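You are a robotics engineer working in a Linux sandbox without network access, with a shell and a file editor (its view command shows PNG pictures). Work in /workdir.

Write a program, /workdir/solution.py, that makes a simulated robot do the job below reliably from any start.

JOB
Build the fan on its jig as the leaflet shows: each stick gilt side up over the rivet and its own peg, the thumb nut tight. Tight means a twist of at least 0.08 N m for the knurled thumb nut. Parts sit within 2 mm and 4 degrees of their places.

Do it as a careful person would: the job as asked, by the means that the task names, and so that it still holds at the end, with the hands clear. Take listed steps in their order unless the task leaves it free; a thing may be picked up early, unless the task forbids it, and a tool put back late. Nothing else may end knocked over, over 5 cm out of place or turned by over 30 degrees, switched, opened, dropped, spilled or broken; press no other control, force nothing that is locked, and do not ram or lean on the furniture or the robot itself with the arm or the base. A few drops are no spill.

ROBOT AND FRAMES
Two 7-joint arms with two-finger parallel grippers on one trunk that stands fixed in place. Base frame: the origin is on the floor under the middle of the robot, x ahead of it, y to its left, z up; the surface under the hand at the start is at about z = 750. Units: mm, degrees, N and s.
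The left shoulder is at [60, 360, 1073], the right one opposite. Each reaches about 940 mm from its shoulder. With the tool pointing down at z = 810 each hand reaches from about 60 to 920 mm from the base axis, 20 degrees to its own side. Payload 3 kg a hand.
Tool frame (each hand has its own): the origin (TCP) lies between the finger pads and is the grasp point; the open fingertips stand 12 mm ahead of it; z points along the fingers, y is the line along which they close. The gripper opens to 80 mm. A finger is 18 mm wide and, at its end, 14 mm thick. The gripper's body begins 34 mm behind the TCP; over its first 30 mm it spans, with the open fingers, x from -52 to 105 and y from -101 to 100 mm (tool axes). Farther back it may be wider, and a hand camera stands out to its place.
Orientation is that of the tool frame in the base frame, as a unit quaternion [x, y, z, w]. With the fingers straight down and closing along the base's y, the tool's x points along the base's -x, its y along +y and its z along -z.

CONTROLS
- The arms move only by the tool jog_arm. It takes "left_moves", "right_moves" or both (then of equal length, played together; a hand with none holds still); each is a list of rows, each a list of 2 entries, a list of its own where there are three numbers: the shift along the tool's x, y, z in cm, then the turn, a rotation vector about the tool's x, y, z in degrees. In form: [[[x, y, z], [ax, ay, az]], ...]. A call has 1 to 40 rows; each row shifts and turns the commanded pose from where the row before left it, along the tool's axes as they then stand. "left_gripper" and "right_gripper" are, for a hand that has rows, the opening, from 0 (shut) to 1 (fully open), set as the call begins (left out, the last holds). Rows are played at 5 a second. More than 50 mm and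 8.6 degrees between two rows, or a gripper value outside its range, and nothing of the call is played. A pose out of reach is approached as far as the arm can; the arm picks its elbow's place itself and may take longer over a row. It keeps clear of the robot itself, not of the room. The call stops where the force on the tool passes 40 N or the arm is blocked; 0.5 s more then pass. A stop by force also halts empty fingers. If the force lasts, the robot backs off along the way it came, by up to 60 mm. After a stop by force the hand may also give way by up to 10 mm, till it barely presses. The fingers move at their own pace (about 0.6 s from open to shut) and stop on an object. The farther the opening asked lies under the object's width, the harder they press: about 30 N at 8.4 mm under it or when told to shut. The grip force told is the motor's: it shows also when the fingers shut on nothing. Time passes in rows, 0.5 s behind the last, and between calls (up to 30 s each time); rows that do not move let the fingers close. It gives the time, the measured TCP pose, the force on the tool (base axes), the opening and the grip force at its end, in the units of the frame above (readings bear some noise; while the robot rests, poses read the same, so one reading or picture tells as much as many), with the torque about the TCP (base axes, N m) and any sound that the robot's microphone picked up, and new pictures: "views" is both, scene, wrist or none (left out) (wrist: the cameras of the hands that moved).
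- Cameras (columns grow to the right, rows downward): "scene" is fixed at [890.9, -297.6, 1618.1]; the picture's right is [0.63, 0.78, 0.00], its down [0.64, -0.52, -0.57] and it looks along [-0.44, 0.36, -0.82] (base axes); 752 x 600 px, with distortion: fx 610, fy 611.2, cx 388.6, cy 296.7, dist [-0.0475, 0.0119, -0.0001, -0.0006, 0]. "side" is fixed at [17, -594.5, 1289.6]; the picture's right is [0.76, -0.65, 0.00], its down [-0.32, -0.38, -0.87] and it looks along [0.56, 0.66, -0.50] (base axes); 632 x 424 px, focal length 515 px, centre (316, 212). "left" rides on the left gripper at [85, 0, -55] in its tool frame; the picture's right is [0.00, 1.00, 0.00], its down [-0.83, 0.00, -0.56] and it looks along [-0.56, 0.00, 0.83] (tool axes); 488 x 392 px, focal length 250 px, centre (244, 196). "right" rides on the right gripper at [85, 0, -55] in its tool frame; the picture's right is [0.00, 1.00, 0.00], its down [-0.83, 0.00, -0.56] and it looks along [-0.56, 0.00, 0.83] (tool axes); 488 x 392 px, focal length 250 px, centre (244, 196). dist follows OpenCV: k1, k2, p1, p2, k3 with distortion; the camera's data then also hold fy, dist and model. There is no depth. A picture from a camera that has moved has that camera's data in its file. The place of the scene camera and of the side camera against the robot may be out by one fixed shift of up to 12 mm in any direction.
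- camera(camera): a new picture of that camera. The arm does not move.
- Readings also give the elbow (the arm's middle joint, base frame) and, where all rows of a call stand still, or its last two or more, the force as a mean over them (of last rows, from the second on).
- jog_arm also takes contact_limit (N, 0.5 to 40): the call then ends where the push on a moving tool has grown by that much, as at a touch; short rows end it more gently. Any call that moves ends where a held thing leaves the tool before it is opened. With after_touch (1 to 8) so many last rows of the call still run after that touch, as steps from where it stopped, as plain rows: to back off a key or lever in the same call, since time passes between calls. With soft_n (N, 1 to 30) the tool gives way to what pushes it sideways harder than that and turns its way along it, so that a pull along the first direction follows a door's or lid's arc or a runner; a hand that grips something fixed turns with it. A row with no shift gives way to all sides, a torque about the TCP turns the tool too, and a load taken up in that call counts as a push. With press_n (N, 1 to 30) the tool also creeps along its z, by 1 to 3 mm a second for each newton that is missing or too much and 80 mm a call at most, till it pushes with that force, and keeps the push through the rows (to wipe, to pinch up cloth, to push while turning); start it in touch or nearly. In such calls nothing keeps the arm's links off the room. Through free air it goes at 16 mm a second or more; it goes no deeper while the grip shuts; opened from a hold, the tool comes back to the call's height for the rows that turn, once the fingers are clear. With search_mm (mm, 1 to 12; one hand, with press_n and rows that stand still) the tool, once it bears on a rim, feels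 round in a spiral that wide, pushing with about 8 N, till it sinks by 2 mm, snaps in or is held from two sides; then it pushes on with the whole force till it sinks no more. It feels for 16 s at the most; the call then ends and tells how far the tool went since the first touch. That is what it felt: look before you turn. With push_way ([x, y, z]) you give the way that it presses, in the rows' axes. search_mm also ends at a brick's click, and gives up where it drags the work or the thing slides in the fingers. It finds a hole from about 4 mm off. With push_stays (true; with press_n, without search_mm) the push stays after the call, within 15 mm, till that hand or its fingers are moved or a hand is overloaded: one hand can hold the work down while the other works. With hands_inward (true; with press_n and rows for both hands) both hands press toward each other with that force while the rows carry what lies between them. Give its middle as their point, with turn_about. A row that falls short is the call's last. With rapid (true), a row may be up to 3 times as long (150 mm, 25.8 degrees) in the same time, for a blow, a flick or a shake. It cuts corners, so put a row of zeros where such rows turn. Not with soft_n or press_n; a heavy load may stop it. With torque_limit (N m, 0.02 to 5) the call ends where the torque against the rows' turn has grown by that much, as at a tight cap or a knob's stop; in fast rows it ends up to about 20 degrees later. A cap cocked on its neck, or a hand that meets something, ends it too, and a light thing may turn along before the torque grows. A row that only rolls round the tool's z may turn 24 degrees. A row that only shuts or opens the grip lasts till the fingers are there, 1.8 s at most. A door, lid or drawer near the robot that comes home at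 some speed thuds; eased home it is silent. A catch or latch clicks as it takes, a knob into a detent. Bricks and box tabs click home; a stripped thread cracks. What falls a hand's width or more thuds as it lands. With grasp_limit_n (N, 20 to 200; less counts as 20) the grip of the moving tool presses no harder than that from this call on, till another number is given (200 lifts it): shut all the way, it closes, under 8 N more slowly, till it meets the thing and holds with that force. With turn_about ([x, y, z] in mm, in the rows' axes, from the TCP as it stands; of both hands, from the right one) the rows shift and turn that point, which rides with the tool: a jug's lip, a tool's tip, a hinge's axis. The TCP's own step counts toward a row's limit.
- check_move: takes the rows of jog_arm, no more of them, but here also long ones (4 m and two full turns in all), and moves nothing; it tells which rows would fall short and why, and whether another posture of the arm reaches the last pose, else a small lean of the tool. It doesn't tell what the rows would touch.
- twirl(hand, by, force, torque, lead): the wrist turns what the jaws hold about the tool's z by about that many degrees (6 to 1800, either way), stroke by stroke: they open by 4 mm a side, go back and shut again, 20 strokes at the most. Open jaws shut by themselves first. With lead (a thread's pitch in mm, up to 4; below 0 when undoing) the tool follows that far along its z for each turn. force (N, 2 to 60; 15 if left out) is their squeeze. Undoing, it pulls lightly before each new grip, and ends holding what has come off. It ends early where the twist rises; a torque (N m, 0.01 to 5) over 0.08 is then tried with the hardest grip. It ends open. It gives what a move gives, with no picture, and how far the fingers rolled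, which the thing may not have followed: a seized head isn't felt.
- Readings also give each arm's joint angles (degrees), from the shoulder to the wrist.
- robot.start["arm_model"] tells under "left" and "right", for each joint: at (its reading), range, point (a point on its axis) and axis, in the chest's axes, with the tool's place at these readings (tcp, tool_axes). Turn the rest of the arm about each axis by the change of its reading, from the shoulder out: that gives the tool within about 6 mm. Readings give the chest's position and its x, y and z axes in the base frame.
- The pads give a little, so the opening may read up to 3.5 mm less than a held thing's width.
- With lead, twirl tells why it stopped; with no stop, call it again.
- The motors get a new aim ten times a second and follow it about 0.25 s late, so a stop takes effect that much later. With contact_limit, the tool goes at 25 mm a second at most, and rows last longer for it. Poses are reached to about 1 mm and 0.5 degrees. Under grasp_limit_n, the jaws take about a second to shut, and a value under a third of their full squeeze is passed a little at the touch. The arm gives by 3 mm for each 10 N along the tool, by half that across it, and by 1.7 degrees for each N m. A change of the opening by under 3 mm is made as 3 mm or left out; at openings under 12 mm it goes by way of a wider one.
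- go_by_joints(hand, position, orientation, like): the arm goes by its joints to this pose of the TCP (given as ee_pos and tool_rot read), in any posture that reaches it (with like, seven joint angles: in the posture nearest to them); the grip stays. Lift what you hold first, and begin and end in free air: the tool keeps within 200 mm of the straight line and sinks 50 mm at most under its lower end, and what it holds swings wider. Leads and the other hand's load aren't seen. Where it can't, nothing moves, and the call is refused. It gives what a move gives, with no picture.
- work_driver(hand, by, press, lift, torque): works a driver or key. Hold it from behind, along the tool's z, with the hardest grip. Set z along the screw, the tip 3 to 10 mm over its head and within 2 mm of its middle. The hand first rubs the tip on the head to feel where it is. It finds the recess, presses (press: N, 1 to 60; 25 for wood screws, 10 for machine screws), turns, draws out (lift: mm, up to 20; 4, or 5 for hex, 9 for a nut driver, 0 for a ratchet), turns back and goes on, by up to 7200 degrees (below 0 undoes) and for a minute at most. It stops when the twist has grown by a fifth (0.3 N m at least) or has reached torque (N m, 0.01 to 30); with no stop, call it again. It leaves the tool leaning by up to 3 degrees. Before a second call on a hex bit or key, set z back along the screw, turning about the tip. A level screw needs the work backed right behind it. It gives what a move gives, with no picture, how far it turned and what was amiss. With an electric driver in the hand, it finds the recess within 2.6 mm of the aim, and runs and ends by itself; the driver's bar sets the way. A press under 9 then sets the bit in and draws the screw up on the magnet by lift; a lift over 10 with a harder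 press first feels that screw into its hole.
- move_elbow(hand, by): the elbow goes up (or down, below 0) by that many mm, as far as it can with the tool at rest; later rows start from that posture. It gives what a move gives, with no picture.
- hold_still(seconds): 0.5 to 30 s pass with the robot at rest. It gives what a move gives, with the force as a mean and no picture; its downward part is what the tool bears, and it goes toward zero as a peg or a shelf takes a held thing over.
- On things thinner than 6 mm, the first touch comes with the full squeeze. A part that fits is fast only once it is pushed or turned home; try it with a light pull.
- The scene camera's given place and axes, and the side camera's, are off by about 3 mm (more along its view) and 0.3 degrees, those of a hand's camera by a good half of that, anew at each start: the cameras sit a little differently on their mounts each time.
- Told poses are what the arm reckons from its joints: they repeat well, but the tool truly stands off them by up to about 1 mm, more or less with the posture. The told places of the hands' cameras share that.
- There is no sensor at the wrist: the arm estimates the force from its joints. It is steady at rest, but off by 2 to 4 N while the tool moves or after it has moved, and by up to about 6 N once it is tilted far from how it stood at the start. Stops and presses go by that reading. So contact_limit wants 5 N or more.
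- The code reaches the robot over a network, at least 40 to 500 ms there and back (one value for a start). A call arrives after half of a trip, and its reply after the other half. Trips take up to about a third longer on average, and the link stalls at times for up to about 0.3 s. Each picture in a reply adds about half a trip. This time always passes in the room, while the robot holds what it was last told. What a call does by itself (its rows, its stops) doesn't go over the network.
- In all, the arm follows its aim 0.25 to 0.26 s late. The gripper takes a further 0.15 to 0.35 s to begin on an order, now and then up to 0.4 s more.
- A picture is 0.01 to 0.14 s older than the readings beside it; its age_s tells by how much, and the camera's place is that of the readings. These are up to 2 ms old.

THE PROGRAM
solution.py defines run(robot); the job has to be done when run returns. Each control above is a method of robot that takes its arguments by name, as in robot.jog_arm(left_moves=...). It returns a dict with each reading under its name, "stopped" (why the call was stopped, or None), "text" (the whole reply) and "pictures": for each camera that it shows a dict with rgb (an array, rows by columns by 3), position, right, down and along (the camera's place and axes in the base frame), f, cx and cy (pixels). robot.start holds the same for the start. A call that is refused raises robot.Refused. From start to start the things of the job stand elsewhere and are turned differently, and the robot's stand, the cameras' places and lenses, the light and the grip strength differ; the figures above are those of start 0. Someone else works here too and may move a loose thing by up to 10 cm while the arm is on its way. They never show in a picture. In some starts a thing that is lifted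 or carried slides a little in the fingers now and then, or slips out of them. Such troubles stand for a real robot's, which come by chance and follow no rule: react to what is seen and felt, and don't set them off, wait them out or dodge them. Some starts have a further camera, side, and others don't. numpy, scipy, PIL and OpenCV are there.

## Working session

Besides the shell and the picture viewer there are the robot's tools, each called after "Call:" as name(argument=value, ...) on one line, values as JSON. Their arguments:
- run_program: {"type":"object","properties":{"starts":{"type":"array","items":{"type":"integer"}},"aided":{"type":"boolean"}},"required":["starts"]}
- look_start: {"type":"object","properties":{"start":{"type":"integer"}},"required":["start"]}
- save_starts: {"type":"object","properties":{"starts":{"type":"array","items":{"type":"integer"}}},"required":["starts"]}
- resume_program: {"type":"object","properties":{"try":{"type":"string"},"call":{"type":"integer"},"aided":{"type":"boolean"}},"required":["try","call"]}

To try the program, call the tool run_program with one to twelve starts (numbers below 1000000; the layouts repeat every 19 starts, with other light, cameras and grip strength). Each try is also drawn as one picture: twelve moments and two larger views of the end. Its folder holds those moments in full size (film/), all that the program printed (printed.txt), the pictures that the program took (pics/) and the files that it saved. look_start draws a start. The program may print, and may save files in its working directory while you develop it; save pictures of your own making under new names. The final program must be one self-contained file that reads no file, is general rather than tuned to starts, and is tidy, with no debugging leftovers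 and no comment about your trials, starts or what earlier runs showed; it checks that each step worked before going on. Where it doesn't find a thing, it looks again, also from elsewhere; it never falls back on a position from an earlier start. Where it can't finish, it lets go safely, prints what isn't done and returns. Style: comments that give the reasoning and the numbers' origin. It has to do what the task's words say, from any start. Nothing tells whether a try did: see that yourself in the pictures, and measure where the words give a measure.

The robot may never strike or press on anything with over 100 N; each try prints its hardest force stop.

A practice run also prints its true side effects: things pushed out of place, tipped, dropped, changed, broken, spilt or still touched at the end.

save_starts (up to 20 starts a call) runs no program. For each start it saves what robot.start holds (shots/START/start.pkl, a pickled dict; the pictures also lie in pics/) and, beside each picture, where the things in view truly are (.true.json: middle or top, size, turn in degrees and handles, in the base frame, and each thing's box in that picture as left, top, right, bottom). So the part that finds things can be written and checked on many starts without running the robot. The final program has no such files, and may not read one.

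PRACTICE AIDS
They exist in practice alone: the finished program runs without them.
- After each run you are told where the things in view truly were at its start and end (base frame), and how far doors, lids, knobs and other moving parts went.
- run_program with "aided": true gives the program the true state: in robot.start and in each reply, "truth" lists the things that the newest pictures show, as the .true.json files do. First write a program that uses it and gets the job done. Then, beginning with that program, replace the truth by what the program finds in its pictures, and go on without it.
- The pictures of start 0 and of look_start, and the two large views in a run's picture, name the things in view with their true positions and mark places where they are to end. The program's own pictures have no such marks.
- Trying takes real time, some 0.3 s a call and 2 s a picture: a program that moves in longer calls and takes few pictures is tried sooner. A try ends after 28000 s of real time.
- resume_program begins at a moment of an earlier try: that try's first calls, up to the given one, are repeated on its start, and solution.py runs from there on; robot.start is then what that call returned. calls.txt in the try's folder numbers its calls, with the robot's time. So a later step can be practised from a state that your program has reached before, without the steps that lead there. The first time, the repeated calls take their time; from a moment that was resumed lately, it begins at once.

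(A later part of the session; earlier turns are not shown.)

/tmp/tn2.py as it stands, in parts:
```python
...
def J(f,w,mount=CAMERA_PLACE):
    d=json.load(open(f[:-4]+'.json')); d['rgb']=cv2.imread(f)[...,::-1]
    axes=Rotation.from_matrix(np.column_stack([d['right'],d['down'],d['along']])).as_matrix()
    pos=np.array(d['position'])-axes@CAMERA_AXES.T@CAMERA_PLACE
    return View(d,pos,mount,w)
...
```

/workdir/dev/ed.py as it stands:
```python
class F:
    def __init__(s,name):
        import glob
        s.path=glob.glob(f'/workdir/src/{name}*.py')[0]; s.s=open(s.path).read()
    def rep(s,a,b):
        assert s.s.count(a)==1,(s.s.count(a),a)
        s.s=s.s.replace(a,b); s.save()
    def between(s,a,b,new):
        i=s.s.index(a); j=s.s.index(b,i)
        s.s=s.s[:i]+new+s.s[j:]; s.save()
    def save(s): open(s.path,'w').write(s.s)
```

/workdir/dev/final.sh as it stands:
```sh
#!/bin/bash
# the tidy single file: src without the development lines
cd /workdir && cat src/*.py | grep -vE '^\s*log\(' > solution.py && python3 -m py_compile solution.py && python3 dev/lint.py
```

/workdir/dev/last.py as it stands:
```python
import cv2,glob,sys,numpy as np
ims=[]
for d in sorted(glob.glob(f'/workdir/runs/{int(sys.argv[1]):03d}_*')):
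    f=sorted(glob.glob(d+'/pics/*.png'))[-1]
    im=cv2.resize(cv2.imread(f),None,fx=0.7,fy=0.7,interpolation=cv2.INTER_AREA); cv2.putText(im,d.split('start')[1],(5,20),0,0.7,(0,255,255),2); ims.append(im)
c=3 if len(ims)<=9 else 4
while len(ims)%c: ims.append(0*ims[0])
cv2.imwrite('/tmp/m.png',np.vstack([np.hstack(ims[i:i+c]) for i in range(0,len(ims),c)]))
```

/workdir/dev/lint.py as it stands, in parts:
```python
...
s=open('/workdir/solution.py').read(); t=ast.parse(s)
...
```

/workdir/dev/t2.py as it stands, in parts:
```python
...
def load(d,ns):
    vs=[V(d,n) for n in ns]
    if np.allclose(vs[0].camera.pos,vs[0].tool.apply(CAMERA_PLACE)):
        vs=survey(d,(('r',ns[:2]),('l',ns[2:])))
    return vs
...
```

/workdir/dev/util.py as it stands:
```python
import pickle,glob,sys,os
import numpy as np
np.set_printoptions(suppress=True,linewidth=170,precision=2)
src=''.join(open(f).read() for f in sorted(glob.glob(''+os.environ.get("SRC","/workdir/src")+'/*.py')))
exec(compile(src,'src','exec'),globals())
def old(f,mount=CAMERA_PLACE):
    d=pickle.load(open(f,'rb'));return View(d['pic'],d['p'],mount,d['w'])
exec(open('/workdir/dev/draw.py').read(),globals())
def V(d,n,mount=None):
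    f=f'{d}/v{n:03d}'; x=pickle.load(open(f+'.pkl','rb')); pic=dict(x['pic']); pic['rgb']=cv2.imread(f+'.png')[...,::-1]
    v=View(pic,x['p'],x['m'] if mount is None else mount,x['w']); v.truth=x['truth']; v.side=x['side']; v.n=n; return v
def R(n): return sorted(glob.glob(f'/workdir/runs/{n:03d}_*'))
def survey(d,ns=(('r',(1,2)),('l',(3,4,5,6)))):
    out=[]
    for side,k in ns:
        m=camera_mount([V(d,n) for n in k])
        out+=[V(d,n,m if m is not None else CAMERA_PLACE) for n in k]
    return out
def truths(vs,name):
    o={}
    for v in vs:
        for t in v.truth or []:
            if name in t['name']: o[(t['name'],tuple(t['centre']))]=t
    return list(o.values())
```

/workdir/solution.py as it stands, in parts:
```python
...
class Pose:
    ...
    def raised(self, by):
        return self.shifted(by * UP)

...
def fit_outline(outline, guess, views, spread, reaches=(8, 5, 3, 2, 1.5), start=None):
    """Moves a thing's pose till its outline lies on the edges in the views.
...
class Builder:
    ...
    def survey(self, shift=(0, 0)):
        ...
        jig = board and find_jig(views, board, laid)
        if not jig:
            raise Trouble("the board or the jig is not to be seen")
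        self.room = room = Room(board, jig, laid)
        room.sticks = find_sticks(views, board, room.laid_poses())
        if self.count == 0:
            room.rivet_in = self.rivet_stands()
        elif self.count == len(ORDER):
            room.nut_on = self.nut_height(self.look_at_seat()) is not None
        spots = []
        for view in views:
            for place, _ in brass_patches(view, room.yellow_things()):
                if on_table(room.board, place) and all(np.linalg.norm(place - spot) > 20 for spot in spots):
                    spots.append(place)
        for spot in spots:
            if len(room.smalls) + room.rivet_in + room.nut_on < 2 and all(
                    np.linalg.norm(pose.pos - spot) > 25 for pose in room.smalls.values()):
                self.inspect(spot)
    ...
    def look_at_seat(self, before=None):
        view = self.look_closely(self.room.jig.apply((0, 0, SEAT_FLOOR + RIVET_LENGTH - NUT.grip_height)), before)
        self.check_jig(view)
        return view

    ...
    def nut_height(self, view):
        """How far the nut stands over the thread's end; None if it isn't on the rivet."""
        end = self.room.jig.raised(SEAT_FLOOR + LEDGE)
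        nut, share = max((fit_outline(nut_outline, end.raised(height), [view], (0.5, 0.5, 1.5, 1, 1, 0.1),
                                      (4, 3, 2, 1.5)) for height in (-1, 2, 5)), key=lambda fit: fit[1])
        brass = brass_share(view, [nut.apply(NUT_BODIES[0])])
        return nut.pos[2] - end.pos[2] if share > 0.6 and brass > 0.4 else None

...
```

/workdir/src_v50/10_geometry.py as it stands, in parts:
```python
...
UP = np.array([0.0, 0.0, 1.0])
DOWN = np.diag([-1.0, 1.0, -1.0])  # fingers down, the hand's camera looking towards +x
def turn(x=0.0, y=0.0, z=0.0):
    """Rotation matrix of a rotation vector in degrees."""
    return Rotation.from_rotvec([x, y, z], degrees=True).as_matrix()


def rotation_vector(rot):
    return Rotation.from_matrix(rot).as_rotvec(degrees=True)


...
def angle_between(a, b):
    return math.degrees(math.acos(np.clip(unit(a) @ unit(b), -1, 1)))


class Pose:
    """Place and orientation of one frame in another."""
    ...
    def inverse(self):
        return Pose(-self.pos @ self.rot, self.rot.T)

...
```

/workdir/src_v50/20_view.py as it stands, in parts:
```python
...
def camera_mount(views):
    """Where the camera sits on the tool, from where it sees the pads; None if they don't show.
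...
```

```bash
cd /workdir; cat > /tmp/e.py <<'EOF'
exec(open('/workdir/dev/ed.py').read())
f=F('50')
f.rep('''        nut, share = max((fit_outline(nut_outline, end.raised(height), [view], (0.5, 0.5, 1.5, 1, 1, 0.1),
                                      (4, 3, 2, 1.5)) for height in (-1, 2, 5)), key=lambda fit: fit[1])
''','''        nut, share = max((fit_outline(nut_outline, end.raised(height), [view], (0.5, 0.5, 1.5, 1, 1, 0.1))
                          for height in (-1, 2, 5)), key=lambda fit: fit[1])
''')
f.rep('''        """How far the nut stands over the thread's end; None if it isn't on the rivet."""
''','''        """How far the nut stands over the thread's end; None if it isn't on the rivet.

        Its side can be as dark as the guard under it, so fits are started from several heights.
        """
''')
f.rep('''            room.nut_on = self.nut_height(self.look_at_seat()) is not None
''','''            view = self.look_at_seat()
            room.nut_on = self.nut_height(view) is not None or self.nut_height(self.look_at_seat(view)) is not None
''')
f=F('00'); f.s=f.s.rstrip('\n')+'\n\n'; f.save()
EOF
python3 /tmp/e.py; dev/final.sh; sed -n 18,28p solution.py; diff dev/final_v50.py solution.py; grep -niE "start [0-9]|trial|run [0-9]|debug|open\(|pickle|truth" solution.py; cp -r src src_v53; cp solution.py dev/final_v53.py; python3 -c "print([(s,s%19) for s in (200,4021,7777,12345,31416,52008,88812,123457,400013,654321,777001,999983)])"
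```

```text
unused local camera_mount eye
2010 lines
import cv2
import numpy as np
from scipy.optimize import least_squares
from scipy.spatial.transform import Rotation

# ----------------------------------------------------------------------------------------------
# Poses
# ----------------------------------------------------------------------------------------------

UP = np.array([0.0, 0.0, 1.0])
DOWN = np.diag([-1.0, 1.0, -1.0])  # fingers down, the hand's camera looking towards +x
1326c1326,1327
<             room.nut_on = self.nut_height(self.look_at_seat()) is not None
---
>             view = self.look_at_seat()
>             room.nut_on = self.nut_height(view) is not None or self.nut_height(self.look_at_seat(view)) is not None
1409c1410,1413
<         """How far the nut stands over the thread's end; None if it isn't on the rivet."""
---
>         """How far the nut stands over the thread's end; None if it isn't on the rivet.
> 
>         Its side can be as dark as the guard under it, so fits are started from several heights.
>         """
1411,1412c1415,1416
<         nut, share = max((fit_outline(nut_outline, end.raised(height), [view], (0.5, 0.5, 1.5, 1, 1, 0.1),
<                                       (4, 3, 2, 1.5)) for height in (-1, 2, 5)), key=lambda fit: fit[1])
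---
>         nut, share = max((fit_outline(nut_outline, end.raised(height), [view], (0.5, 0.5, 1.5, 1, 1, 0.1))
>                           for height in (-1, 2, 5)), key=lambda fit: fit[1])
[(200, 10), (4021, 12), (7777, 6), (12345, 14), (31416, 9), (52008, 5), (88812, 6), (123457, 14), (400013, 6), (654321, 18), (777001, 15), (999983, 13)]
```

Call:
run_program(starts=[200,4021,7777,12345,31416,52008,88812,123457,400013,654321])

```text
start 200: the program ran to its end; ended at 706 s after 345 calls; force stops 0; side effects: none; picture: runs/053_start200/film.png
truly, at the start (base frame, mm): fan jig middle [493.0, 50.0, 780.0], turned -90.0 degrees; fan rivet middle [327.0, 337.0, 775.0], turned 137.0 degrees; fan guard stick middle [373.0, 347.0, 770.0], turned 90.0 degrees; red fan stick middle [538.0, -246.0, 770.0], turned -90.0 degrees; orange fan stick middle [503.0, 347.0, 770.0], turned 90.0 degrees; yellow fan stick middle [343.0, -246.0, 770.0], turned -90.0 degrees; green fan stick middle [603.0, -246.0, 770.0], turned -90.0 degrees; teal fan stick middle [438.0, 347.0, 770.0], turned 90.0 degrees; blue fan stick middle [408.0, -246.0, 770.0], turned -90.0 degrees; purple fan stick middle [568.0, 347.0, 770.0], turned 90.0 degrees; fan guard stick middle [473.0, -246.0, 770.0], turned -90.0 degrees; knurled thumb nut middle [297.0, -28.0, 766.0], turned 157.0 degrees; fan leaflet middle [780.0, 45.0, 883.0], turned -93.0 degrees; fan kit board middle [468.0, 50.0, 759.0], turned -90.0 degrees
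truly, at the end (base frame, mm): fan jig middle [493.0, 50.0, 780.0], turned -90.0 degrees; fan rivet middle [413.0, 50.0, 789.0], turned 90.0 degrees; fan guard stick middle [459.0, 118.0, 779.0], turned 56.0 degrees; red fan stick middle [473.0, 105.0, 781.0], turned 42.0 degrees; orange fan stick middle [485.0, 88.0, 783.0], turned 28.0 degrees; yellow fan stick middle [492.0, 69.0, 785.0], turned 14.0 degrees; green fan stick middle [495.0, 50.0, 787.0], turned 0.0 degrees; teal fan stick middle [492.0, 30.0, 789.0], turned -14.0 degrees; blue fan stick middle [485.0, 11.0, 791.0], turned -28.0 degrees; purple fan stick middle [474.0, -5.0, 793.0], turned -42.0 degrees; fan guard stick middle [459.0, -18.0, 795.0], turned -56.0 degrees; knurled thumb nut middle [413.0, 50.0, 805.0], turned 157.0 degrees
The fan is built.

start 4021: the program ran to its end; ended at 1114 s after 464 calls; force stops 0; side effects: none; picture: runs/053_start4021/film.png
truly, at the start (base frame, mm): fan jig middle [474.0, 52.0, 780.0], turned -17.0 degrees; fan rivet middle [274.0, -166.0, 766.0], turned -81.0 degrees; fan guard stick middle [373.0, 347.0, 770.0], turned 90.0 degrees; red fan stick middle [538.0, -246.0, 770.0], turned -90.0 degrees; orange fan stick middle [503.0, 347.0, 770.0], turned 90.0 degrees; yellow fan stick middle [343.0, -246.0, 770.0], turned -90.0 degrees; green fan stick middle [603.0, -246.0, 770.0], turned -90.0 degrees; teal fan stick middle [438.0, 347.0, 770.0], turned 90.0 degrees; blue fan stick middle [408.0, -246.0, 770.0], turned -90.0 degrees; purple fan stick middle [568.0, 347.0, 770.0], turned 90.0 degrees; fan guard stick middle [473.0, -246.0, 770.0], turned -90.0 degrees; knurled thumb nut middle [257.0, -131.0, 757.0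], turned -104.0 degrees; fan leaflet middle [781.0, -20.0, 883.0], turned -91.0 degrees; fan kit board middle [468.0, 50.0, 759.0], turned -90.0 degrees
truly, at the end (base frame, mm): fan jig middle [474.0, 52.0, 780.0], turned -17.0 degrees; fan rivet middle [451.0, -24.0, 789.0], turned -18.0 degrees; fan guard stick middle [399.0, 38.0, 779.0], turned 129.0 degrees; red fan stick middle [416.0, 49.0, 781.0], turned 115.0 degrees; orange fan stick middle [436.0, 55.0, 783.0], turned 101.0 degrees; yellow fan stick middle [455.0, 57.0, 785.0], turned 87.0 degrees; green fan stick middle [475.0, 53.0, 787.0], turned 73.0 degrees; teal fan stick middle [493.0, 45.0, 789.0], turned 59.0 degrees; blue fan stick middle [509.0, 33.0, 791.0], turned 45.0 degrees; purple fan stick middle [521.0, 17.0, 793.0], turned 31.0 degrees; fan guard stick middle [529.0, -1.0, 795.0], turned 17.0 degrees; knurled thumb nut middle [451.0, -24.0, 805.0], turned 99.0 degrees
Looking again: the stick sits badly in the fingers
The fan is built.

start 7777: the program ran to its end; ended at 859 s after 395 calls; force stops 0; side effects: none; picture: runs/053_start7777/film.png
truly, at the start (base frame, mm): fan jig middle [525.0, 103.0, 780.0], turned 9.0 degrees; fan rivet middle [426.0, 351.0, 775.0], turned 125.0 degrees; fan guard stick middle [473.0, 347.0, 770.0], turned 90.0 degrees; red fan stick middle [638.0, -246.0, 770.0], turned -90.0 degrees; orange fan stick middle [603.0, 347.0, 770.0], turned 90.0 degrees; yellow fan stick middle [443.0, -246.0, 770.0], turned -90.0 degrees; green fan stick middle [703.0, -246.0, 770.0], turned -90.0 degrees; teal fan stick middle [538.0, 347.0, 770.0], turned 90.0 degrees; blue fan stick middle [508.0, -246.0, 770.0], turned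 -90.0 degrees; purple fan stick middle [668.0, 347.0, 770.0], turned 90.0 degrees; fan guard stick middle [573.0, -246.0, 770.0], turned -90.0 degrees; knurled thumb nut middle [365.0, -275.0, 757.0], turned 134.0 degrees; fan leaflet middle [874.0, 104.0, 883.0], turned -90.0 degrees; fan kit board middle [568.0, 50.0, 759.0], turned -90.0 degrees
truly, at the end (base frame, mm): fan jig middle [525.0, 103.0, 780.0], turned 9.0 degrees; fan rivet middle [537.0, 24.0, 789.0], turned 97.0 degrees; fan guard stick middle [464.0, 59.0, 779.0], turned 155.0 degrees; red fan stick middle [474.0, 76.0, 781.0], turned 141.0 degrees; orange fan stick middle [489.0, 90.0, 783.0], turned 126.0 degrees; yellow fan stick middle [506.0, 100.0, 785.0], turned 112.0 degrees; green fan stick middle [525.0, 105.0, 787.0], turned 99.0 degrees; teal fan stick middle [545.0, 105.0, 789.0], turned 84.0 degrees; blue fan stick middle [565.0, 101.0, 791.0], turned 70.0 degrees; purple fan stick middle [582.0, 92.0, 793.0], turned 56.0 degrees; fan guard stick middle [597.0, 79.0, 795.0], turned 43.0 degrees; knurled thumb nut middle [537.0, 24.0, 805.0], turned -147.0 degrees; label roll middle [370.0, 820.0, 925.0], turned 90.0 degrees
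The fan is built.

start 12345: the program ran to its end; ended at 1481 s after 748 calls; force stops 0; side effects: none; picture: runs/053_start12345/film.png
truly, at the start (base frame, mm): fan jig middle [493.0, 100.0, 780.0], turned -90.0 degrees; fan rivet middle [332.0, -50.0, 775.0], turned -154.0 degrees; fan guard stick middle [373.0, 397.0, 770.0], turned 90.0 degrees; red fan stick middle [538.0, -196.0, 770.0], turned -90.0 degrees; orange fan stick middle [503.0, 397.0, 770.0], turned 90.0 degrees; yellow fan stick middle [343.0, -196.0, 770.0], turned -90.0 degrees; green fan stick middle [603.0, -196.0, 770.0], turned -90.0 degrees; teal fan stick middle [438.0, 397.0, 770.0], turned 90.0 degrees; blue fan stick middle [408.0, -196.0, 770.0], turned -90.0 degrees; purple fan stick middle [568.0, 397.0, 770.0], turned 90.0 degrees; fan guard stick middle [473.0, -196.0, 770.0], turned -90.0 degrees; knurled thumb nut middle [337.0, 126.0, 766.0], turned -148.0 degrees; fan leaflet middle [777.0, 158.0, 883.0], turned -93.0 degrees; fan kit board middle [468.0, 100.0, 759.0], turned -90.0 degrees
truly, at the end (base frame, mm): fan jig middle [493.0, 100.0, 780.0], turned -90.0 degrees; fan rivet middle [413.0, 100.0, 789.0], turned 179.0 degrees; fan guard stick middle [458.0, 168.0, 779.0], turned 56.0 degrees; red fan stick middle [474.0, 154.0, 781.0], turned 42.0 degrees; orange fan stick middle [485.0, 139.0, 783.0], turned 28.0 degrees; yellow fan stick middle [492.0, 119.0, 785.0], turned 14.0 degrees; green fan stick middle [494.0, 100.0, 787.0], turned 0.0 degrees; teal fan stick middle [492.0, 80.0, 789.0], turned -14.0 degrees; blue fan stick middle [485.0, 62.0, 791.0], turned -28.0 degrees; purple fan stick middle [473.0, 45.0,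 793.0], turned -42.0 degrees; fan guard stick middle [459.0, 33.0, 795.0], turned -56.0 degrees; knurled thumb nut middle [413.0, 100.0, 805.0], turned -169.0 degrees
Looking again: the left hand was stopped in row 15 (left hand): the held thing left the tool; the commanded pose is now the measured one
Looking again: the stick sits badly in the fingers
Looking again: the stick sits badly in the fingers
Looking again: the stick sits badly in the fingers
Looking again: the stick sits badly in the fingers
The fan is built.

start 31416: the program ran to its end; ended at 806 s after 360 calls; force stops 0; side effects: none; picture: runs/053_start31416/film.png
truly, at the start (base frame, mm): fan jig middle [493.0, 50.0, 780.0], turned -90.0 degrees; fan rivet middle [305.0, -117.0, 775.0], turned 178.0 degrees; fan guard stick middle [373.0, 347.0, 770.0], turned 90.0 degrees; red fan stick middle [538.0, -246.0, 770.0], turned -90.0 degrees; orange fan stick middle [503.0, 347.0, 770.0], turned 90.0 degrees; yellow fan stick middle [343.0, -246.0, 770.0], turned -90.0 degrees; green fan stick middle [603.0, -246.0, 770.0], turned -90.0 degrees; teal fan stick middle [438.0, 347.0, 770.0], turned 90.0 degrees; blue fan stick middle [408.0, -246.0, 770.0], turned -90.0 degrees; purple fan stick middle [568.0, 347.0, 770.0], turned 90.0 degrees; fan guard stick middle [473.0, -246.0, 770.0], turned -90.0 degrees; knurled thumb nut middle [348.0, 15.0, 766.0], turned 132.0 degrees; fan leaflet middle [766.0, 86.0, 883.0], turned -90.0 degrees; fan kit board middle [468.0, 50.0, 759.0], turned -90.0 degrees
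truly, at the end (base frame, mm): fan jig middle [493.0, 50.0, 780.0], turned -90.0 degrees; fan rivet middle [413.0, 50.0, 789.0], turned 179.0 degrees; fan guard stick middle [458.0, 118.0, 779.0], turned 56.0 degrees; red fan stick middle [473.0, 105.0, 781.0], turned 42.0 degrees; orange fan stick middle [485.0, 88.0, 783.0], turned 28.0 degrees; yellow fan stick middle [492.0, 70.0, 785.0], turned 14.0 degrees; green fan stick middle [494.0, 50.0, 787.0], turned 0.0 degrees; teal fan stick middle [492.0, 30.0, 789.0], turned -14.0 degrees; blue fan stick middle [485.0, 12.0, 791.0], turned -28.0 degrees; purple fan stick middle [473.0, -4.0, 793.0], turned -42.0 degrees; fan guard stick middle [458.0, -17.0, 795.0], turned -56.0 degrees; knurled thumb nut middle [413.0, 50.0, 805.0], turned 161.0 degrees
The fan is built.

start 52008: the program ran to its end; ended at 794 s after 373 calls; force stops 0; side effects: none; picture: runs/053_start52008/film.png
truly, at the start (base frame, mm): fan jig middle [493.0, 50.0, 780.0], turned -90.0 degrees; fan rivet middle [256.0, 79.0, 766.0], turned 86.0 degrees; fan guard stick middle [373.0, 347.0, 770.0], turned 90.0 degrees; red fan stick middle [538.0, -246.0, 770.0], turned -90.0 degrees; orange fan stick middle [503.0, 347.0, 770.0], turned 90.0 degrees; yellow fan stick middle [343.0, -246.0, 770.0], turned -90.0 degrees; green fan stick middle [603.0, -246.0, 770.0], turned -90.0 degrees; teal fan stick middle [438.0, 347.0, 770.0], turned 90.0 degrees; blue fan stick middle [408.0, -246.0, 770.0], turned -90.0 degrees; purple fan stick middle [568.0, 347.0, 770.0], turned 90.0 degrees; fan guard stick middle [473.0, -246.0, 770.0], turned -90.0 degrees; knurled thumb nut middle [357.0, 128.0, 766.0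], turned 72.0 degrees; fan kit board middle [468.0, 50.0, 759.0], turned -90.0 degrees; fan leaflet middle [768.0, 5.0, 883.0], turned -88.0 degrees
truly, at the end (base frame, mm): fan jig middle [493.0, 50.0, 780.0], turned -90.0 degrees; fan rivet middle [413.0, 50.0, 789.0], turned 89.0 degrees; fan guard stick middle [459.0, 118.0, 779.0], turned 56.0 degrees; red fan stick middle [474.0, 105.0, 781.0], turned 42.0 degrees; orange fan stick middle [485.0, 88.0, 783.0], turned 28.0 degrees; yellow fan stick middle [492.0, 70.0, 785.0], turned 14.0 degrees; green fan stick middle [495.0, 50.0, 787.0], turned 0.0 degrees; teal fan stick middle [492.0, 30.0, 789.0], turned -14.0 degrees; blue fan stick middle [485.0, 12.0, 791.0], turned -28.0 degrees; purple fan stick middle [474.0, -5.0, 793.0], turned -42.0 degrees; fan guard stick middle [458.0, -18.0, 795.0], turned -56.0 degrees; knurled thumb nut middle [413.0, 50.0, 805.0], turned 71.0 degrees
The fan is built.

start 88812: the program ran to its end; ended at 812 s after 354 calls; force stops 0; side effects: none; picture: runs/053_start88812/film.png
truly, at the start (base frame, mm): fan jig middle [525.0, 103.0, 780.0], turned 8.0 degrees; fan rivet middle [426.0, 351.0, 775.0], turned 125.0 degrees; fan guard stick middle [473.0, 347.0, 770.0], turned 90.0 degrees; red fan stick middle [638.0, -246.0, 770.0], turned -90.0 degrees; orange fan stick middle [603.0, 347.0, 770.0], turned 90.0 degrees; yellow fan stick middle [443.0, -246.0, 770.0], turned -90.0 degrees; green fan stick middle [703.0, -246.0, 770.0], turned -90.0 degrees; teal fan stick middle [538.0, 347.0, 770.0], turned 90.0 degrees; blue fan stick middle [508.0, -246.0, 770.0], turned -90.0 degrees; purple fan stick middle [668.0,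 347.0, 770.0], turned 90.0 degrees; fan guard stick middle [573.0, -246.0, 770.0], turned -90.0 degrees; knurled thumb nut middle [365.0, -275.0, 757.0], turned 134.0 degrees; fan kit board middle [568.0, 50.0, 759.0], turned -90.0 degrees
truly, at the end (base frame, mm): fan jig middle [525.0, 103.0, 780.0], turned 8.0 degrees; fan rivet middle [537.0, 24.0, 789.0], turned 98.0 degrees; fan guard stick middle [463.0, 58.0, 779.0], turned 155.0 degrees; red fan stick middle [474.0, 75.0, 781.0], turned 141.0 degrees; orange fan stick middle [488.0, 89.0, 783.0], turned 127.0 degrees; yellow fan stick middle [506.0, 99.0, 785.0], turned 112.0 degrees; green fan stick middle [525.0, 104.0, 787.0], turned 99.0 degrees; teal fan stick middle [545.0, 104.0, 789.0], turned 84.0 degrees; blue fan stick middle [565.0, 100.0, 791.0], turned 70.0 degrees; purple fan stick middle [582.0, 91.0, 793.0], turned 56.0 degrees; fan guard stick middle [597.0, 79.0, 795.0], turned 42.0 degrees; knurled thumb nut middle [537.0, 24.0, 805.0], turned -146.0 degrees; label roll middle [370.0, 820.0, 925.0], turned 90.0 degrees
The fan is built.

start 123457: the program ran to its end; ended at 780 s after 362 calls; force stops 0; side effects: none; picture: runs/053_start123457/film.png
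truly, at the start (base frame, mm): fan jig middle [493.0, 100.0, 780.0], turned -90.0 degrees; fan rivet middle [332.0, -50.0, 775.0], turned -154.0 degrees; fan guard stick middle [373.0, 397.0, 770.0], turned 90.0 degrees; red fan stick middle [538.0, -196.0, 770.0], turned -90.0 degrees; orange fan stick middle [503.0, 397.0, 770.0], turned 90.0 degrees; yellow fan stick middle [343.0, -196.0, 770.0], turned -90.0 degrees; green fan stick middle [603.0, -196.0, 770.0], turned -90.0 degrees; teal fan stick middle [438.0, 397.0, 770.0], turned 90.0 degrees; blue fan stick middle [408.0, -196.0, 770.0], turned -90.0 degrees; purple fan stick middle [568.0, 397.0, 770.0], turned 90.0 degrees; fan guard stick middle [473.0, -196.0, 770.0], turned -90.0 degrees; knurled thumb nut middle [337.0, 126.0, 766.0], turned -148.0 degrees; fan leaflet middle [777.0, 158.0, 883.0], turned -93.0 degrees; fan kit board middle [468.0, 100.0, 759.0], turned -90.0 degrees
truly, at the end (base frame, mm): fan jig middle [493.0, 100.0, 780.0], turned -90.0 degrees; fan rivet middle [413.0, 100.0, 789.0], turned 179.0 degrees; fan guard stick middle [458.0, 168.0, 779.0], turned 56.0 degrees; red fan stick middle [473.0, 155.0, 781.0], turned 42.0 degrees; orange fan stick middle [485.0, 139.0, 783.0], turned 28.0 degrees; yellow fan stick middle [492.0, 120.0, 785.0], turned 14.0 degrees; green fan stick middle [494.0, 100.0, 787.0], turned 0.0 degrees; teal fan stick middle [492.0, 80.0, 789.0], turned -14.0 degrees; blue fan stick middle [485.0, 62.0, 791.0], turned -28.0 degrees; purple fan stick middle [473.0, 46.0, 793.0], turned -42.0 degrees; fan guard stick middle [458.0, 33.0, 795.0], turned -56.0 degrees; knurled thumb nut middle [413.0, 100.0, 805.0], turned -168.0 degrees
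The fan is built.

start 400013: the program ran to its end; ended at 849 s after 359 calls; force stops 0; side effects: none; picture: runs/053_start400013/film.png
truly, at the start (base frame, mm): fan jig middle [525.0, 103.0, 780.0], turned 9.0 degrees; fan rivet middle [426.0, 351.0, 775.0], turned 125.0 degrees; fan guard stick middle [473.0, 347.0, 770.0], turned 90.0 degrees; red fan stick middle [638.0, -246.0, 770.0], turned -90.0 degrees; orange fan stick middle [603.0, 347.0, 770.0], turned 90.0 degrees; yellow fan stick middle [443.0, -246.0, 770.0], turned -90.0 degrees; green fan stick middle [703.0, -246.0, 770.0], turned -90.0 degrees; teal fan stick middle [538.0, 347.0, 770.0], turned 90.0 degrees; blue fan stick middle [508.0, -246.0, 770.0], turned -90.0 degrees; purple fan stick middle [668.0, 347.0, 770.0], turned 90.0 degrees; fan guard stick middle [573.0, -246.0, 770.0], turned -90.0 degrees; knurled thumb nut middle [365.0, -275.0, 757.0], turned 134.0 degrees; fan kit board middle [568.0, 50.0, 759.0], turned -90.0 degrees
truly, at the end (base frame, mm): fan jig middle [525.0, 103.0, 780.0], turned 9.0 degrees; fan rivet middle [537.0, 24.0, 789.0], turned 98.0 degrees; fan guard stick middle [464.0, 59.0, 779.0], turned 155.0 degrees; red fan stick middle [475.0, 76.0, 781.0], turned 140.0 degrees; orange fan stick middle [488.0, 89.0, 783.0], turned 127.0 degrees; yellow fan stick middle [506.0, 99.0, 785.0], turned 113.0 degrees; green fan stick middle [525.0, 104.0, 787.0], turned 99.0 degrees; teal fan stick middle [545.0, 105.0, 789.0], turned 84.0 degrees; blue fan stick middle [564.0, 101.0, 791.0], turned 71.0 degrees; purple fan stick middle [583.0, 92.0, 793.0], turned 56.0 degrees; fan guard stick middle [597.0, 79.0, 795.0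], turned 43.0 degrees; knurled thumb nut middle [537.0, 24.0, 805.0], turned -147.0 degrees; label roll middle [370.0, 820.0, 925.0], turned 90.0 degrees
The fan is built.

start 654321: the program ran to its end; ended at 989 s after 522 calls; force stops 0; side effects: none; picture: runs/053_start654321/film.png
truly, at the start (base frame, mm): fan jig middle [493.0, 150.0, 780.0], turned -90.0 degrees; fan rivet middle [302.0, 66.0, 775.0], turned 93.0 degrees; fan guard stick middle [373.0, 447.0, 770.0], turned 90.0 degrees; red fan stick middle [538.0, -146.0, 770.0], turned -90.0 degrees; orange fan stick middle [503.0, 447.0, 770.0], turned 90.0 degrees; yellow fan stick middle [343.0, -146.0, 770.0], turned -90.0 degrees; green fan stick middle [603.0, -146.0, 770.0], turned -90.0 degrees; teal fan stick middle [438.0, 447.0, 770.0], turned 90.0 degrees; blue fan stick middle [408.0, -146.0, 770.0], turned -90.0 degrees; purple fan stick middle [568.0, 447.0, 770.0], turned 90.0 degrees; fan guard stick middle [473.0, -146.0, 770.0], turned -90.0 degrees; knurled thumb nut middle [266.0, -43.0, 757.0], turned 1.0 degrees; fan kit board middle [468.0, 150.0, 759.0], turned -90.0 degrees; fan leaflet middle [785.0, 191.0, 883.0], turned -94.0 degrees
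truly, at the end (base frame, mm): fan jig middle [493.0, 150.0, 780.0], turned -90.0 degrees; fan rivet middle [413.0, 150.0, 789.0], turned 1.0 degrees; fan guard stick middle [459.0, 217.0, 779.0], turned 56.0 degrees; red fan stick middle [474.0, 204.0, 781.0], turned 42.0 degrees; orange fan stick middle [485.0, 188.0, 783.0], turned 28.0 degrees; yellow fan stick middle [493.0, 169.0, 785.0], turned 14.0 degrees; green fan stick middle [495.0, 150.0, 787.0], turned 0.0 degrees; teal fan stick middle [492.0, 130.0, 789.0], turned -14.0 degrees; blue fan stick middle [485.0, 112.0, 791.0], turned -28.0 degrees; purple fan stick middle [474.0, 95.0, 793.0], turned -42.0 degrees; fan guard stick middle [458.0, 82.0, 795.0], turned -56.0 degrees; knurled thumb nut middle [413.0, 150.0, 805.0], turned -67.0 degrees
Looking again: the rivet has slid in the fingers
Looking again: the stick sits badly in the fingers
The fan is built.
```

```bash
cd /workdir; cmp solution.py dev/final_v53.py && echo same; python3 dev/last.py 53; cp /tmp/m.png /tmp/last53.png; grep -c twirl runs/053*/calls.txt | sed 's/.*start//' | tr '\n' ' '; cat > /tmp/tr.py <<'EOF'
import cv2,glob,json,numpy as np
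ims=[]
for st in (12345,4021,654321):
    fs=[f for f in sorted(glob.glob(f'/workdir/runs/053_start{st}/pics/*.png')) if '000_' not in f]
    hi=[json.load(open(f[:-4]+'.json'))['position'][2]>1060 for f in fs]
    for i in range(1,len(fs)):
        if hi[i] and not hi[i-1]:
            im=cv2.resize(cv2.imread(fs[i-1]),None,fx=0.7,fy=0.7,interpolation=cv2.INTER_AREA); cv2.putText(im,f'{st} '+fs[i-1].split('/')[-1][:-4],(5,20),0,0.6,(0,255,255),2); ims.append(im)
while len(ims)%4: ims.append(0*ims[0])
cv2.imwrite('/tmp/m.png',np.vstack([np.hstack(ims[i:i+4]) for i in range(0,len(ims),4)]))
EOF
python3 /tmp/tr.py
```

```text
same
12345/calls.txt:5 123457/calls.txt:4 200/calls.txt:4 31416/calls.txt:4 400013/calls.txt:4 4021/calls.txt:4 52008/calls.txt:4 654321/calls.txt:4 7777/calls.txt:4 88812/calls.txt:4 
```

View /tmp/last53.png

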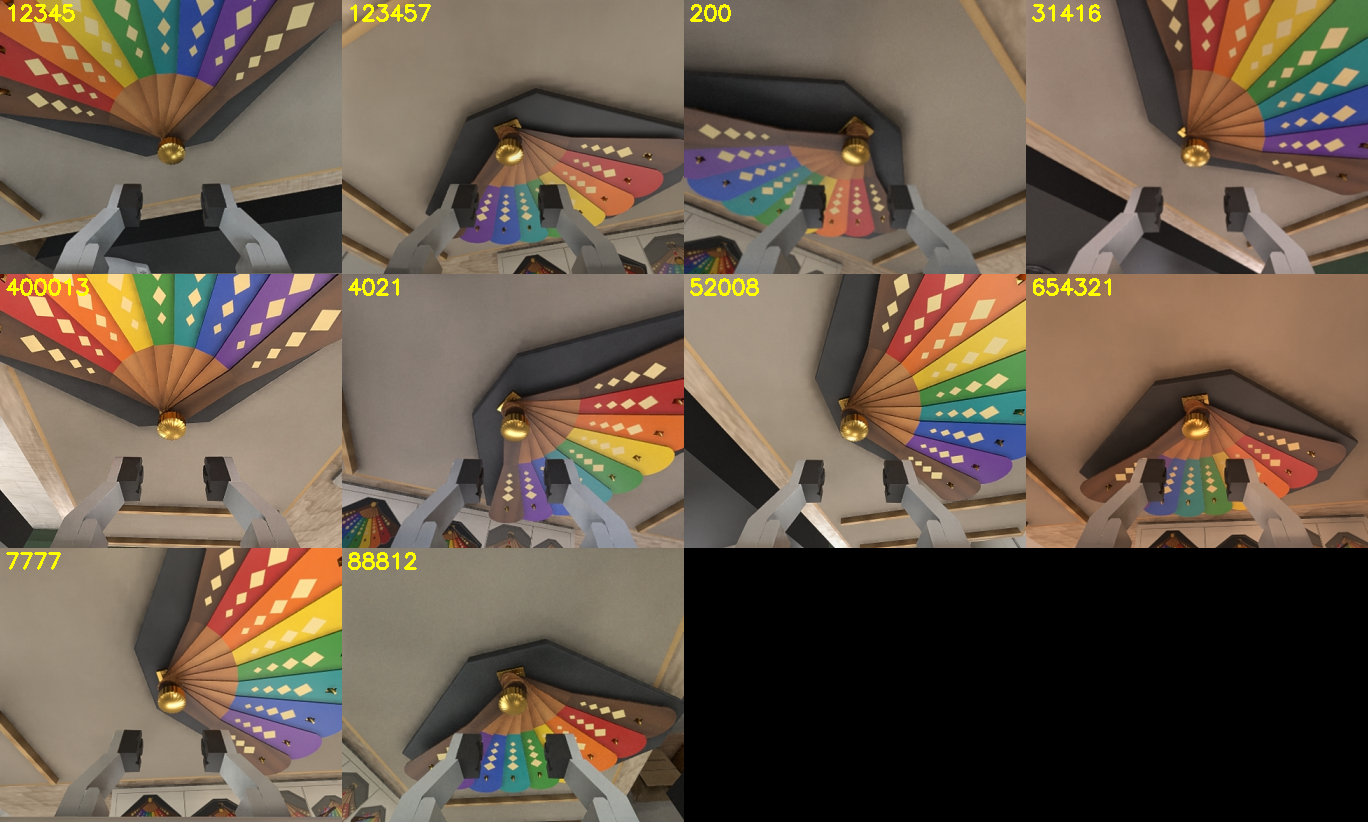

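View /tmp/m.png

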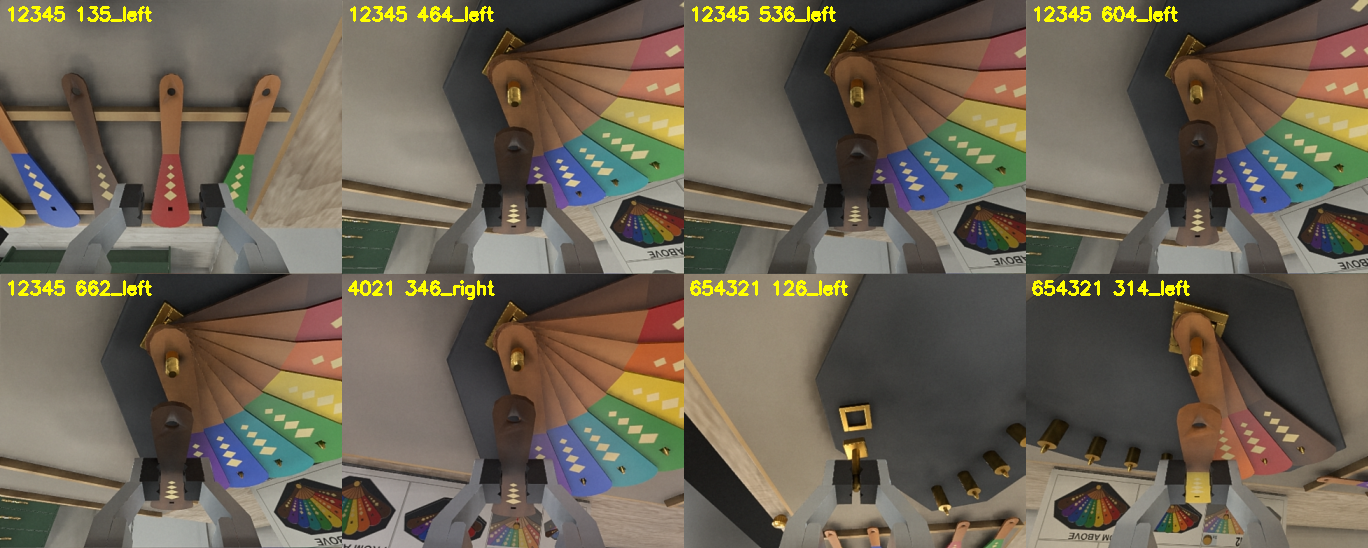

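```bash
cd /workdir; cat > /tmp/tp.py <<'EOF'
__name__='x'
exec(open('/tmp/tn2.py').read())
from multiprocessing import Pool
def work(d):
    fs=[f for f in sorted(glob.glob(d+'/pics/*.png')) if '000_' not in f]
    M={'right':camera_mount([J(f,80) for f in fs[:2]]),'left':camera_mount([J(f,80) for f in fs[2:6]])}
    out=[]
    for f in fs[6:]:
        s=f.split('_')[-1][:-4]; z=json.load(open(f[:-4]+'.json'))['position'][2]
        if not 872<z<885: continue
        v=J(f,13.4,M[s]); held=Pose((44,0,8.3),DOWN); pivot=Pose((0,0,8.3)); fits=[]
        if angle_between(v.tool.rot[:,2],-UP)>3: continue
        for pitch in (0,4,9,15,21,27):
            fits.append(fit_outline(stick_outline,v.tool@pivot@Pose((0,0,0),turn(y=pitch))@pivot.inverse()@held,[v],(2,2,2,2,2,2)))
            if fits[-1][1]>0.85: break
        p,sh=max(fits,key=lambda f:f[1]); h=v.tool.inverse()@p
        if sh>0.7: out.append(f"{f[-13:-4].strip('/')[:5]}:{angle_between(h.rot[:,2],-UP):.0f}")
    return d[-12:]+' '+' '.join(out)
import __main__; __main__.work=work; work.__module__='__main__'
with Pool(2) as p: print('\n'.join(p.map(work,R(53)+['/workdir/runs/052_start57007','/workdir/runs/052_start3812','/workdir/runs/052_start1913','/workdir/runs/051_start97'])))
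EOF
python3 /tmp/tp.py
```

```text
3_start12345 116_l:0 240_l:0 267_l:3 294_l:1 320_l:0 347_l:1 373_l:3 397_l:0 424_l:0 511_l:0 583_l:1 651_l:5 708_l:6
_start123457 119_l:0 146_l:1 174_l:1 202_l:0 229_l:0 256_l:1 283_l:1 310_l:0 336_l:0
053_start200 093_l:1 124_r:1 154_l:1 182_l:1 210_r:0 236_l:1 264_r:0 292_l:1 320_r:0
3_start31416 101_l:1 132_r:1 161_l:1 189_l:0 217_r:1 246_l:0 274_r:1 301_l:0 328_r:0
_start400013 104_l:0 135_r:0 166_l:0 198_r:0 225_r:0 253_l:1 281_r:6 309_l:0 337_r:0
53_start4021 101_l:0 132_r:1 160_l:1 193_l:0 221_r:0 252_l:0 279_r:1 307_l:0 335_r:0 393_r:1
3_start52008 047_l:20 114_l:0 145_r:0 175_l:0 203_l:1 231_r:0 258_l:0 286_r:0 314_l:0 341_r:1
_start654321 224_l:0 251_l:0 278_l:4 303_l:3 362_l:0 388_l:0 414_l:1 440_l:0 466_l:0 490_l:0
53_start7777 127_l:1 156_r:1 189_l:1 221_r:0 248_r:0 278_l:0 306_r:0 334_l:0 361_r:1
3_start88812 102_l:1 131_r:0 162_l:1 194_r:1 221_r:0 249_l:1 275_r:0 303_l:1 331_r:0
2_start57007 154_l:1 227_l:1 258_r:1 286_l:1 311_l:0 339_r:0 368_l:0 396_r:0 423_l:6 482_l:1 509_r:2
52_start3812 100_l:1 130_r:5 160_l:3 226_l:0 255_r:0 282_r:0 309_l:0 337_r:1 366_l:1 393_r:1
52_start1913 095_l:1 173_l:1 201_r:1 229_l:0 258_l:3 286_r:0 314_l:1 342_r:0 369_l:0 396_r:0
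/051_start97 121_l:0 197_l:0 225_r:0 253_l:0 278_l:0 306_r:0 336_l:1 363_r:0 390_l:1 416_r:0
```

```bash
cd /workdir; cat > /tmp/tp2.py <<'EOF'
__name__='x'
exec(open('/tmp/tn2.py').read())
for st,ns in ((12345,(451,464,511,536,583,604,651,662,708,719)),(4021,(346,))):
    d=f'/workdir/runs/053_start{st}'
    fs=[f for f in sorted(glob.glob(d+'/pics/*.png')) if '000_' not in f]
    M={'right':camera_mount([J(f,80) for f in fs[:2]]),'left':camera_mount([J(f,80) for f in fs[2:6]])}
    for f in fs:
        n=int(f.split('/')[-1][:3])
        if not ns[0]-15<=n<=ns[-1]+15: continue
        s=f.split('_')[-1][:-4]; pos=json.load(open(f[:-4]+'.json'))['position']
        if pos[2]>1000: continue
        v=J(f,13.4,M[s]); held=Pose((44,0,8.3),DOWN); pivot=Pose((0,0,8.3)); fits=[]
        for pitch,sl in itertools.product((0,4,9,15,21,-9),(0,5,-5)):
            fits.append(fit_outline(stick_outline,v.tool@pivot@Pose((sl,0,0),turn(y=pitch))@pivot.inverse()@held,[v],(2,2,2,2,2,2)))
            if fits[-1][1]>0.85: break
        p,sh=max(fits,key=lambda f:f[1]); h=v.tool.inverse()@p
        print(st,n,s,v.tool.pos.round(),round(sh,2),*( (h.pos.round(1),rotation_vector(DOWN@h.rot).round(1)) if sh>0.65 else ()))
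EOF
python3 /tmp/tp2.py
```

```text
12345 437 left [444.  51. 823.] 0.98 [43.4  0.1  5. ] [-1.5  5.5 -0. ]
12345 444 left [435.  65. 808.] 0.92 [43.1 -0.   2.3] [-0.7  9.9  0.2]
12345 447 left [435.  65. 808.] 0.91 [42.7 -0.1  2.5] [-0.6  9.9  0.2]
12345 451 left [444.  53. 825.] 0.98 [43.   0.   2.3] [-0.7  9.9  0.1]
12345 458 left [437.  65. 809.] 0.88 [45.4  0.3 -3.2] [-0.9 15.7 -0.2]
12345 460 left [437.  65. 809.] 0.8 [46.9  0.6 -4.5] [-0.8 16.  -0.4]
12345 464 left [444.  52. 825.] 0.85 [42.9  0.  -2.8] [-1.2 19.4  0.2]
12345 494 left [336. 124. 820.] 0.35
12345 498 left [337. 125. 820.] 0.63
12345 502 left [460. 356. 828.] 0.6
12345 511 left [446.  48. 825.] 0.98 [44.5 -0.1  8.6] [-0.1  0.4  0.2]
12345 519 left [438.  63. 809.] 0.95 [44.4  0.2  4.5] [-1.9  6.3  0. ]
12345 521 left [438.  62. 808.] 0.96 [44.5  0.1  4.7] [-2.  6.  0.]
12345 525 left [446.  50. 824.] 0.86 [47.1  0.2  3.5] [-4.   6.1  0. ]
12345 532 left [438.  62. 812.] 0.96 [43.1  0.4 -4.1] [-0.6 15.2 -0.4]
12345 536 left [445.  51. 822.] 0.94 [39.6  0.3 -4.9] [-0.4 19.2 -0.3]
12345 566 left [338. 121. 819.] 0.29
12345 570 left [336. 123. 820.] 0.38
12345 574 left [457. 357. 829.] 0.63
12345 583 left [443.  51. 825.] 0.99 [43.8  0.2  7.9] [-0.5  0.5 -0.3]
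12345 588 left [437.  63. 808.] 0.96 [43.7  0.2  3.8] [-2.8  6.6 -0. ]
12345 592 left [445.  51. 823.] 0.97 [43.5  0.1  3.8] [-2.6  6.8  0.2]
12345 598 left [436.  64. 809.] 0.96 [43.5 -0.   1.7] [-1.8  9.8  0.4]
12345 600 left [436.  64. 808.] 0.9 [41.2  0.1  1.6] [-1.6 11.8  0.2]
12345 604 left [445.  52. 824.] 0.96 [43.   0.1  0.5] [-1.7 12.1  0.1]
12345 633 left [336. 125. 820.] 0.28
12345 637 left [336. 125. 819.] 0.65 [43.6  0.4 -4.9] [ 0.4 19.7 -0.8]
12345 641 left [461. 358. 828.] 0.63
12345 651 left [444.  49. 826.] 0.88 [48.1  0.   4.6] [ 2.3  4.2 -0.1]
12345 658 left [438.  62. 811.] 0.9 [42.6 -0.1 -2.1] [ 0.5 13.4  0. ]
12345 662 left [446.  50. 822.] 0.96 [44.2 -0.1 -5.6] [ 0.2 17.1  0.1]
12345 691 left [342. 123. 821.] 0.31
12345 695 left [343. 124. 819.] 0.62
12345 699 left [450. 357. 828.] 0.6
12345 708 left [445.  50. 823.] 0.98 [46.4  0.1  4.5] [ 1.   5.6 -0.1]
12345 716 left [439.  61. 808.] 0.88 [48.5  0.1 -0.6] [ 0.7 10.7 -0.2]
12345 718 left [439.  61. 808.] 0.87 [48.9  0.1 -0.7] [ 1.5 10.7 -0.2]
12345 722 left [446.  50. 825.] 0.99 [45.7  0.2  0.7] [ 0.1 11.2 -0.2]
12345 729 left [438.  62. 809.] 0.86 [43.2 -0.  -0.1] [ 0.4 14.1  0. ]
12345 731 left [438.  62. 808.] 0.91 [45.3 -0.  -1.1] [ 0.3 14.   0. ]
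4021 335 right [505.  -8. 823.] 0.97 [43.5  0.1  7.6] [-0.   0.4 -0.2]
4021 342 right [492. -12. 814.] 0.95 [44.7  0.2  0.8] [ 0.8  9.8 -0.6]
4021 346 right [506.  -8. 825.] 0.95 [44.  -0.1 -2.5] [ 1.7 14.5 -0.2]
```

```bash
cd /workdir; python3 - <<'EOF'
import cv2,numpy as np
ims=[]
for n in (437,444,511,519,525,532,583,588,651,658,722,731):
    im=cv2.imread(f'/workdir/runs/053_start12345/pics/{n}_left.png')[90:230,184:304]
    im=cv2.resize(np.clip(im*1.4,0,255).astype(np.uint8),None,fx=2,fy=2,interpolation=cv2.INTER_CUBIC); cv2.putText(im,str(n),(5,20),0,0.6,(0,255,255),2); ims.append(im)
cv2.imwrite('/tmp/m.png',np.vstack([np.hstack(ims[i:i+6]) for i in range(0,12,6)]))
EOF
for d in runs/04[48]*/ runs/037*/; do echo $d $(grep -E '^TRIAL [0-9]' $d/log.txt | awk '$3>0{printf "%s.%s ",$2,$3}'); done; sed -n 395,420p runs/053_start12345/calls.txt | tr '\n' ';'
```

```text
runs/044_start76/
runs/044_start78/
runs/044_start80/ 4.1 8.1
runs/044_start84/
runs/048_start81/
runs/048_start85/
runs/048_start86/
runs/048_start89/
runs/037_start64/ 5.1
runs/037_start73/
395 639.5 s check_move;396 643.5 s jog_arm;397 644.4 s jog_arm;398 645.8 s jog_arm;399 646.7 s jog_arm;400 648.8 s jog_arm;401 648.9 s check_move;402 650.8 s jog_arm;403 651.8 s jog_arm;404 653.1 s jog_arm;405 654.2 s jog_arm;406 655.4 s jog_arm;407 657.2 s jog_arm;408 657.2 s check_move;409 661.2 s jog_arm;410 662.2 s jog_arm;411 663.5 s jog_arm;412 664.5 s jog_arm;413 666.5 s jog_arm;414 666.6 s check_move;415 668.5 s jog_arm;416 669.5 s jog_arm;417 670.4 s jog_arm;418 670.5 s check_move;419 670.5 s check_move;420 676.1 s jog_arm;
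```

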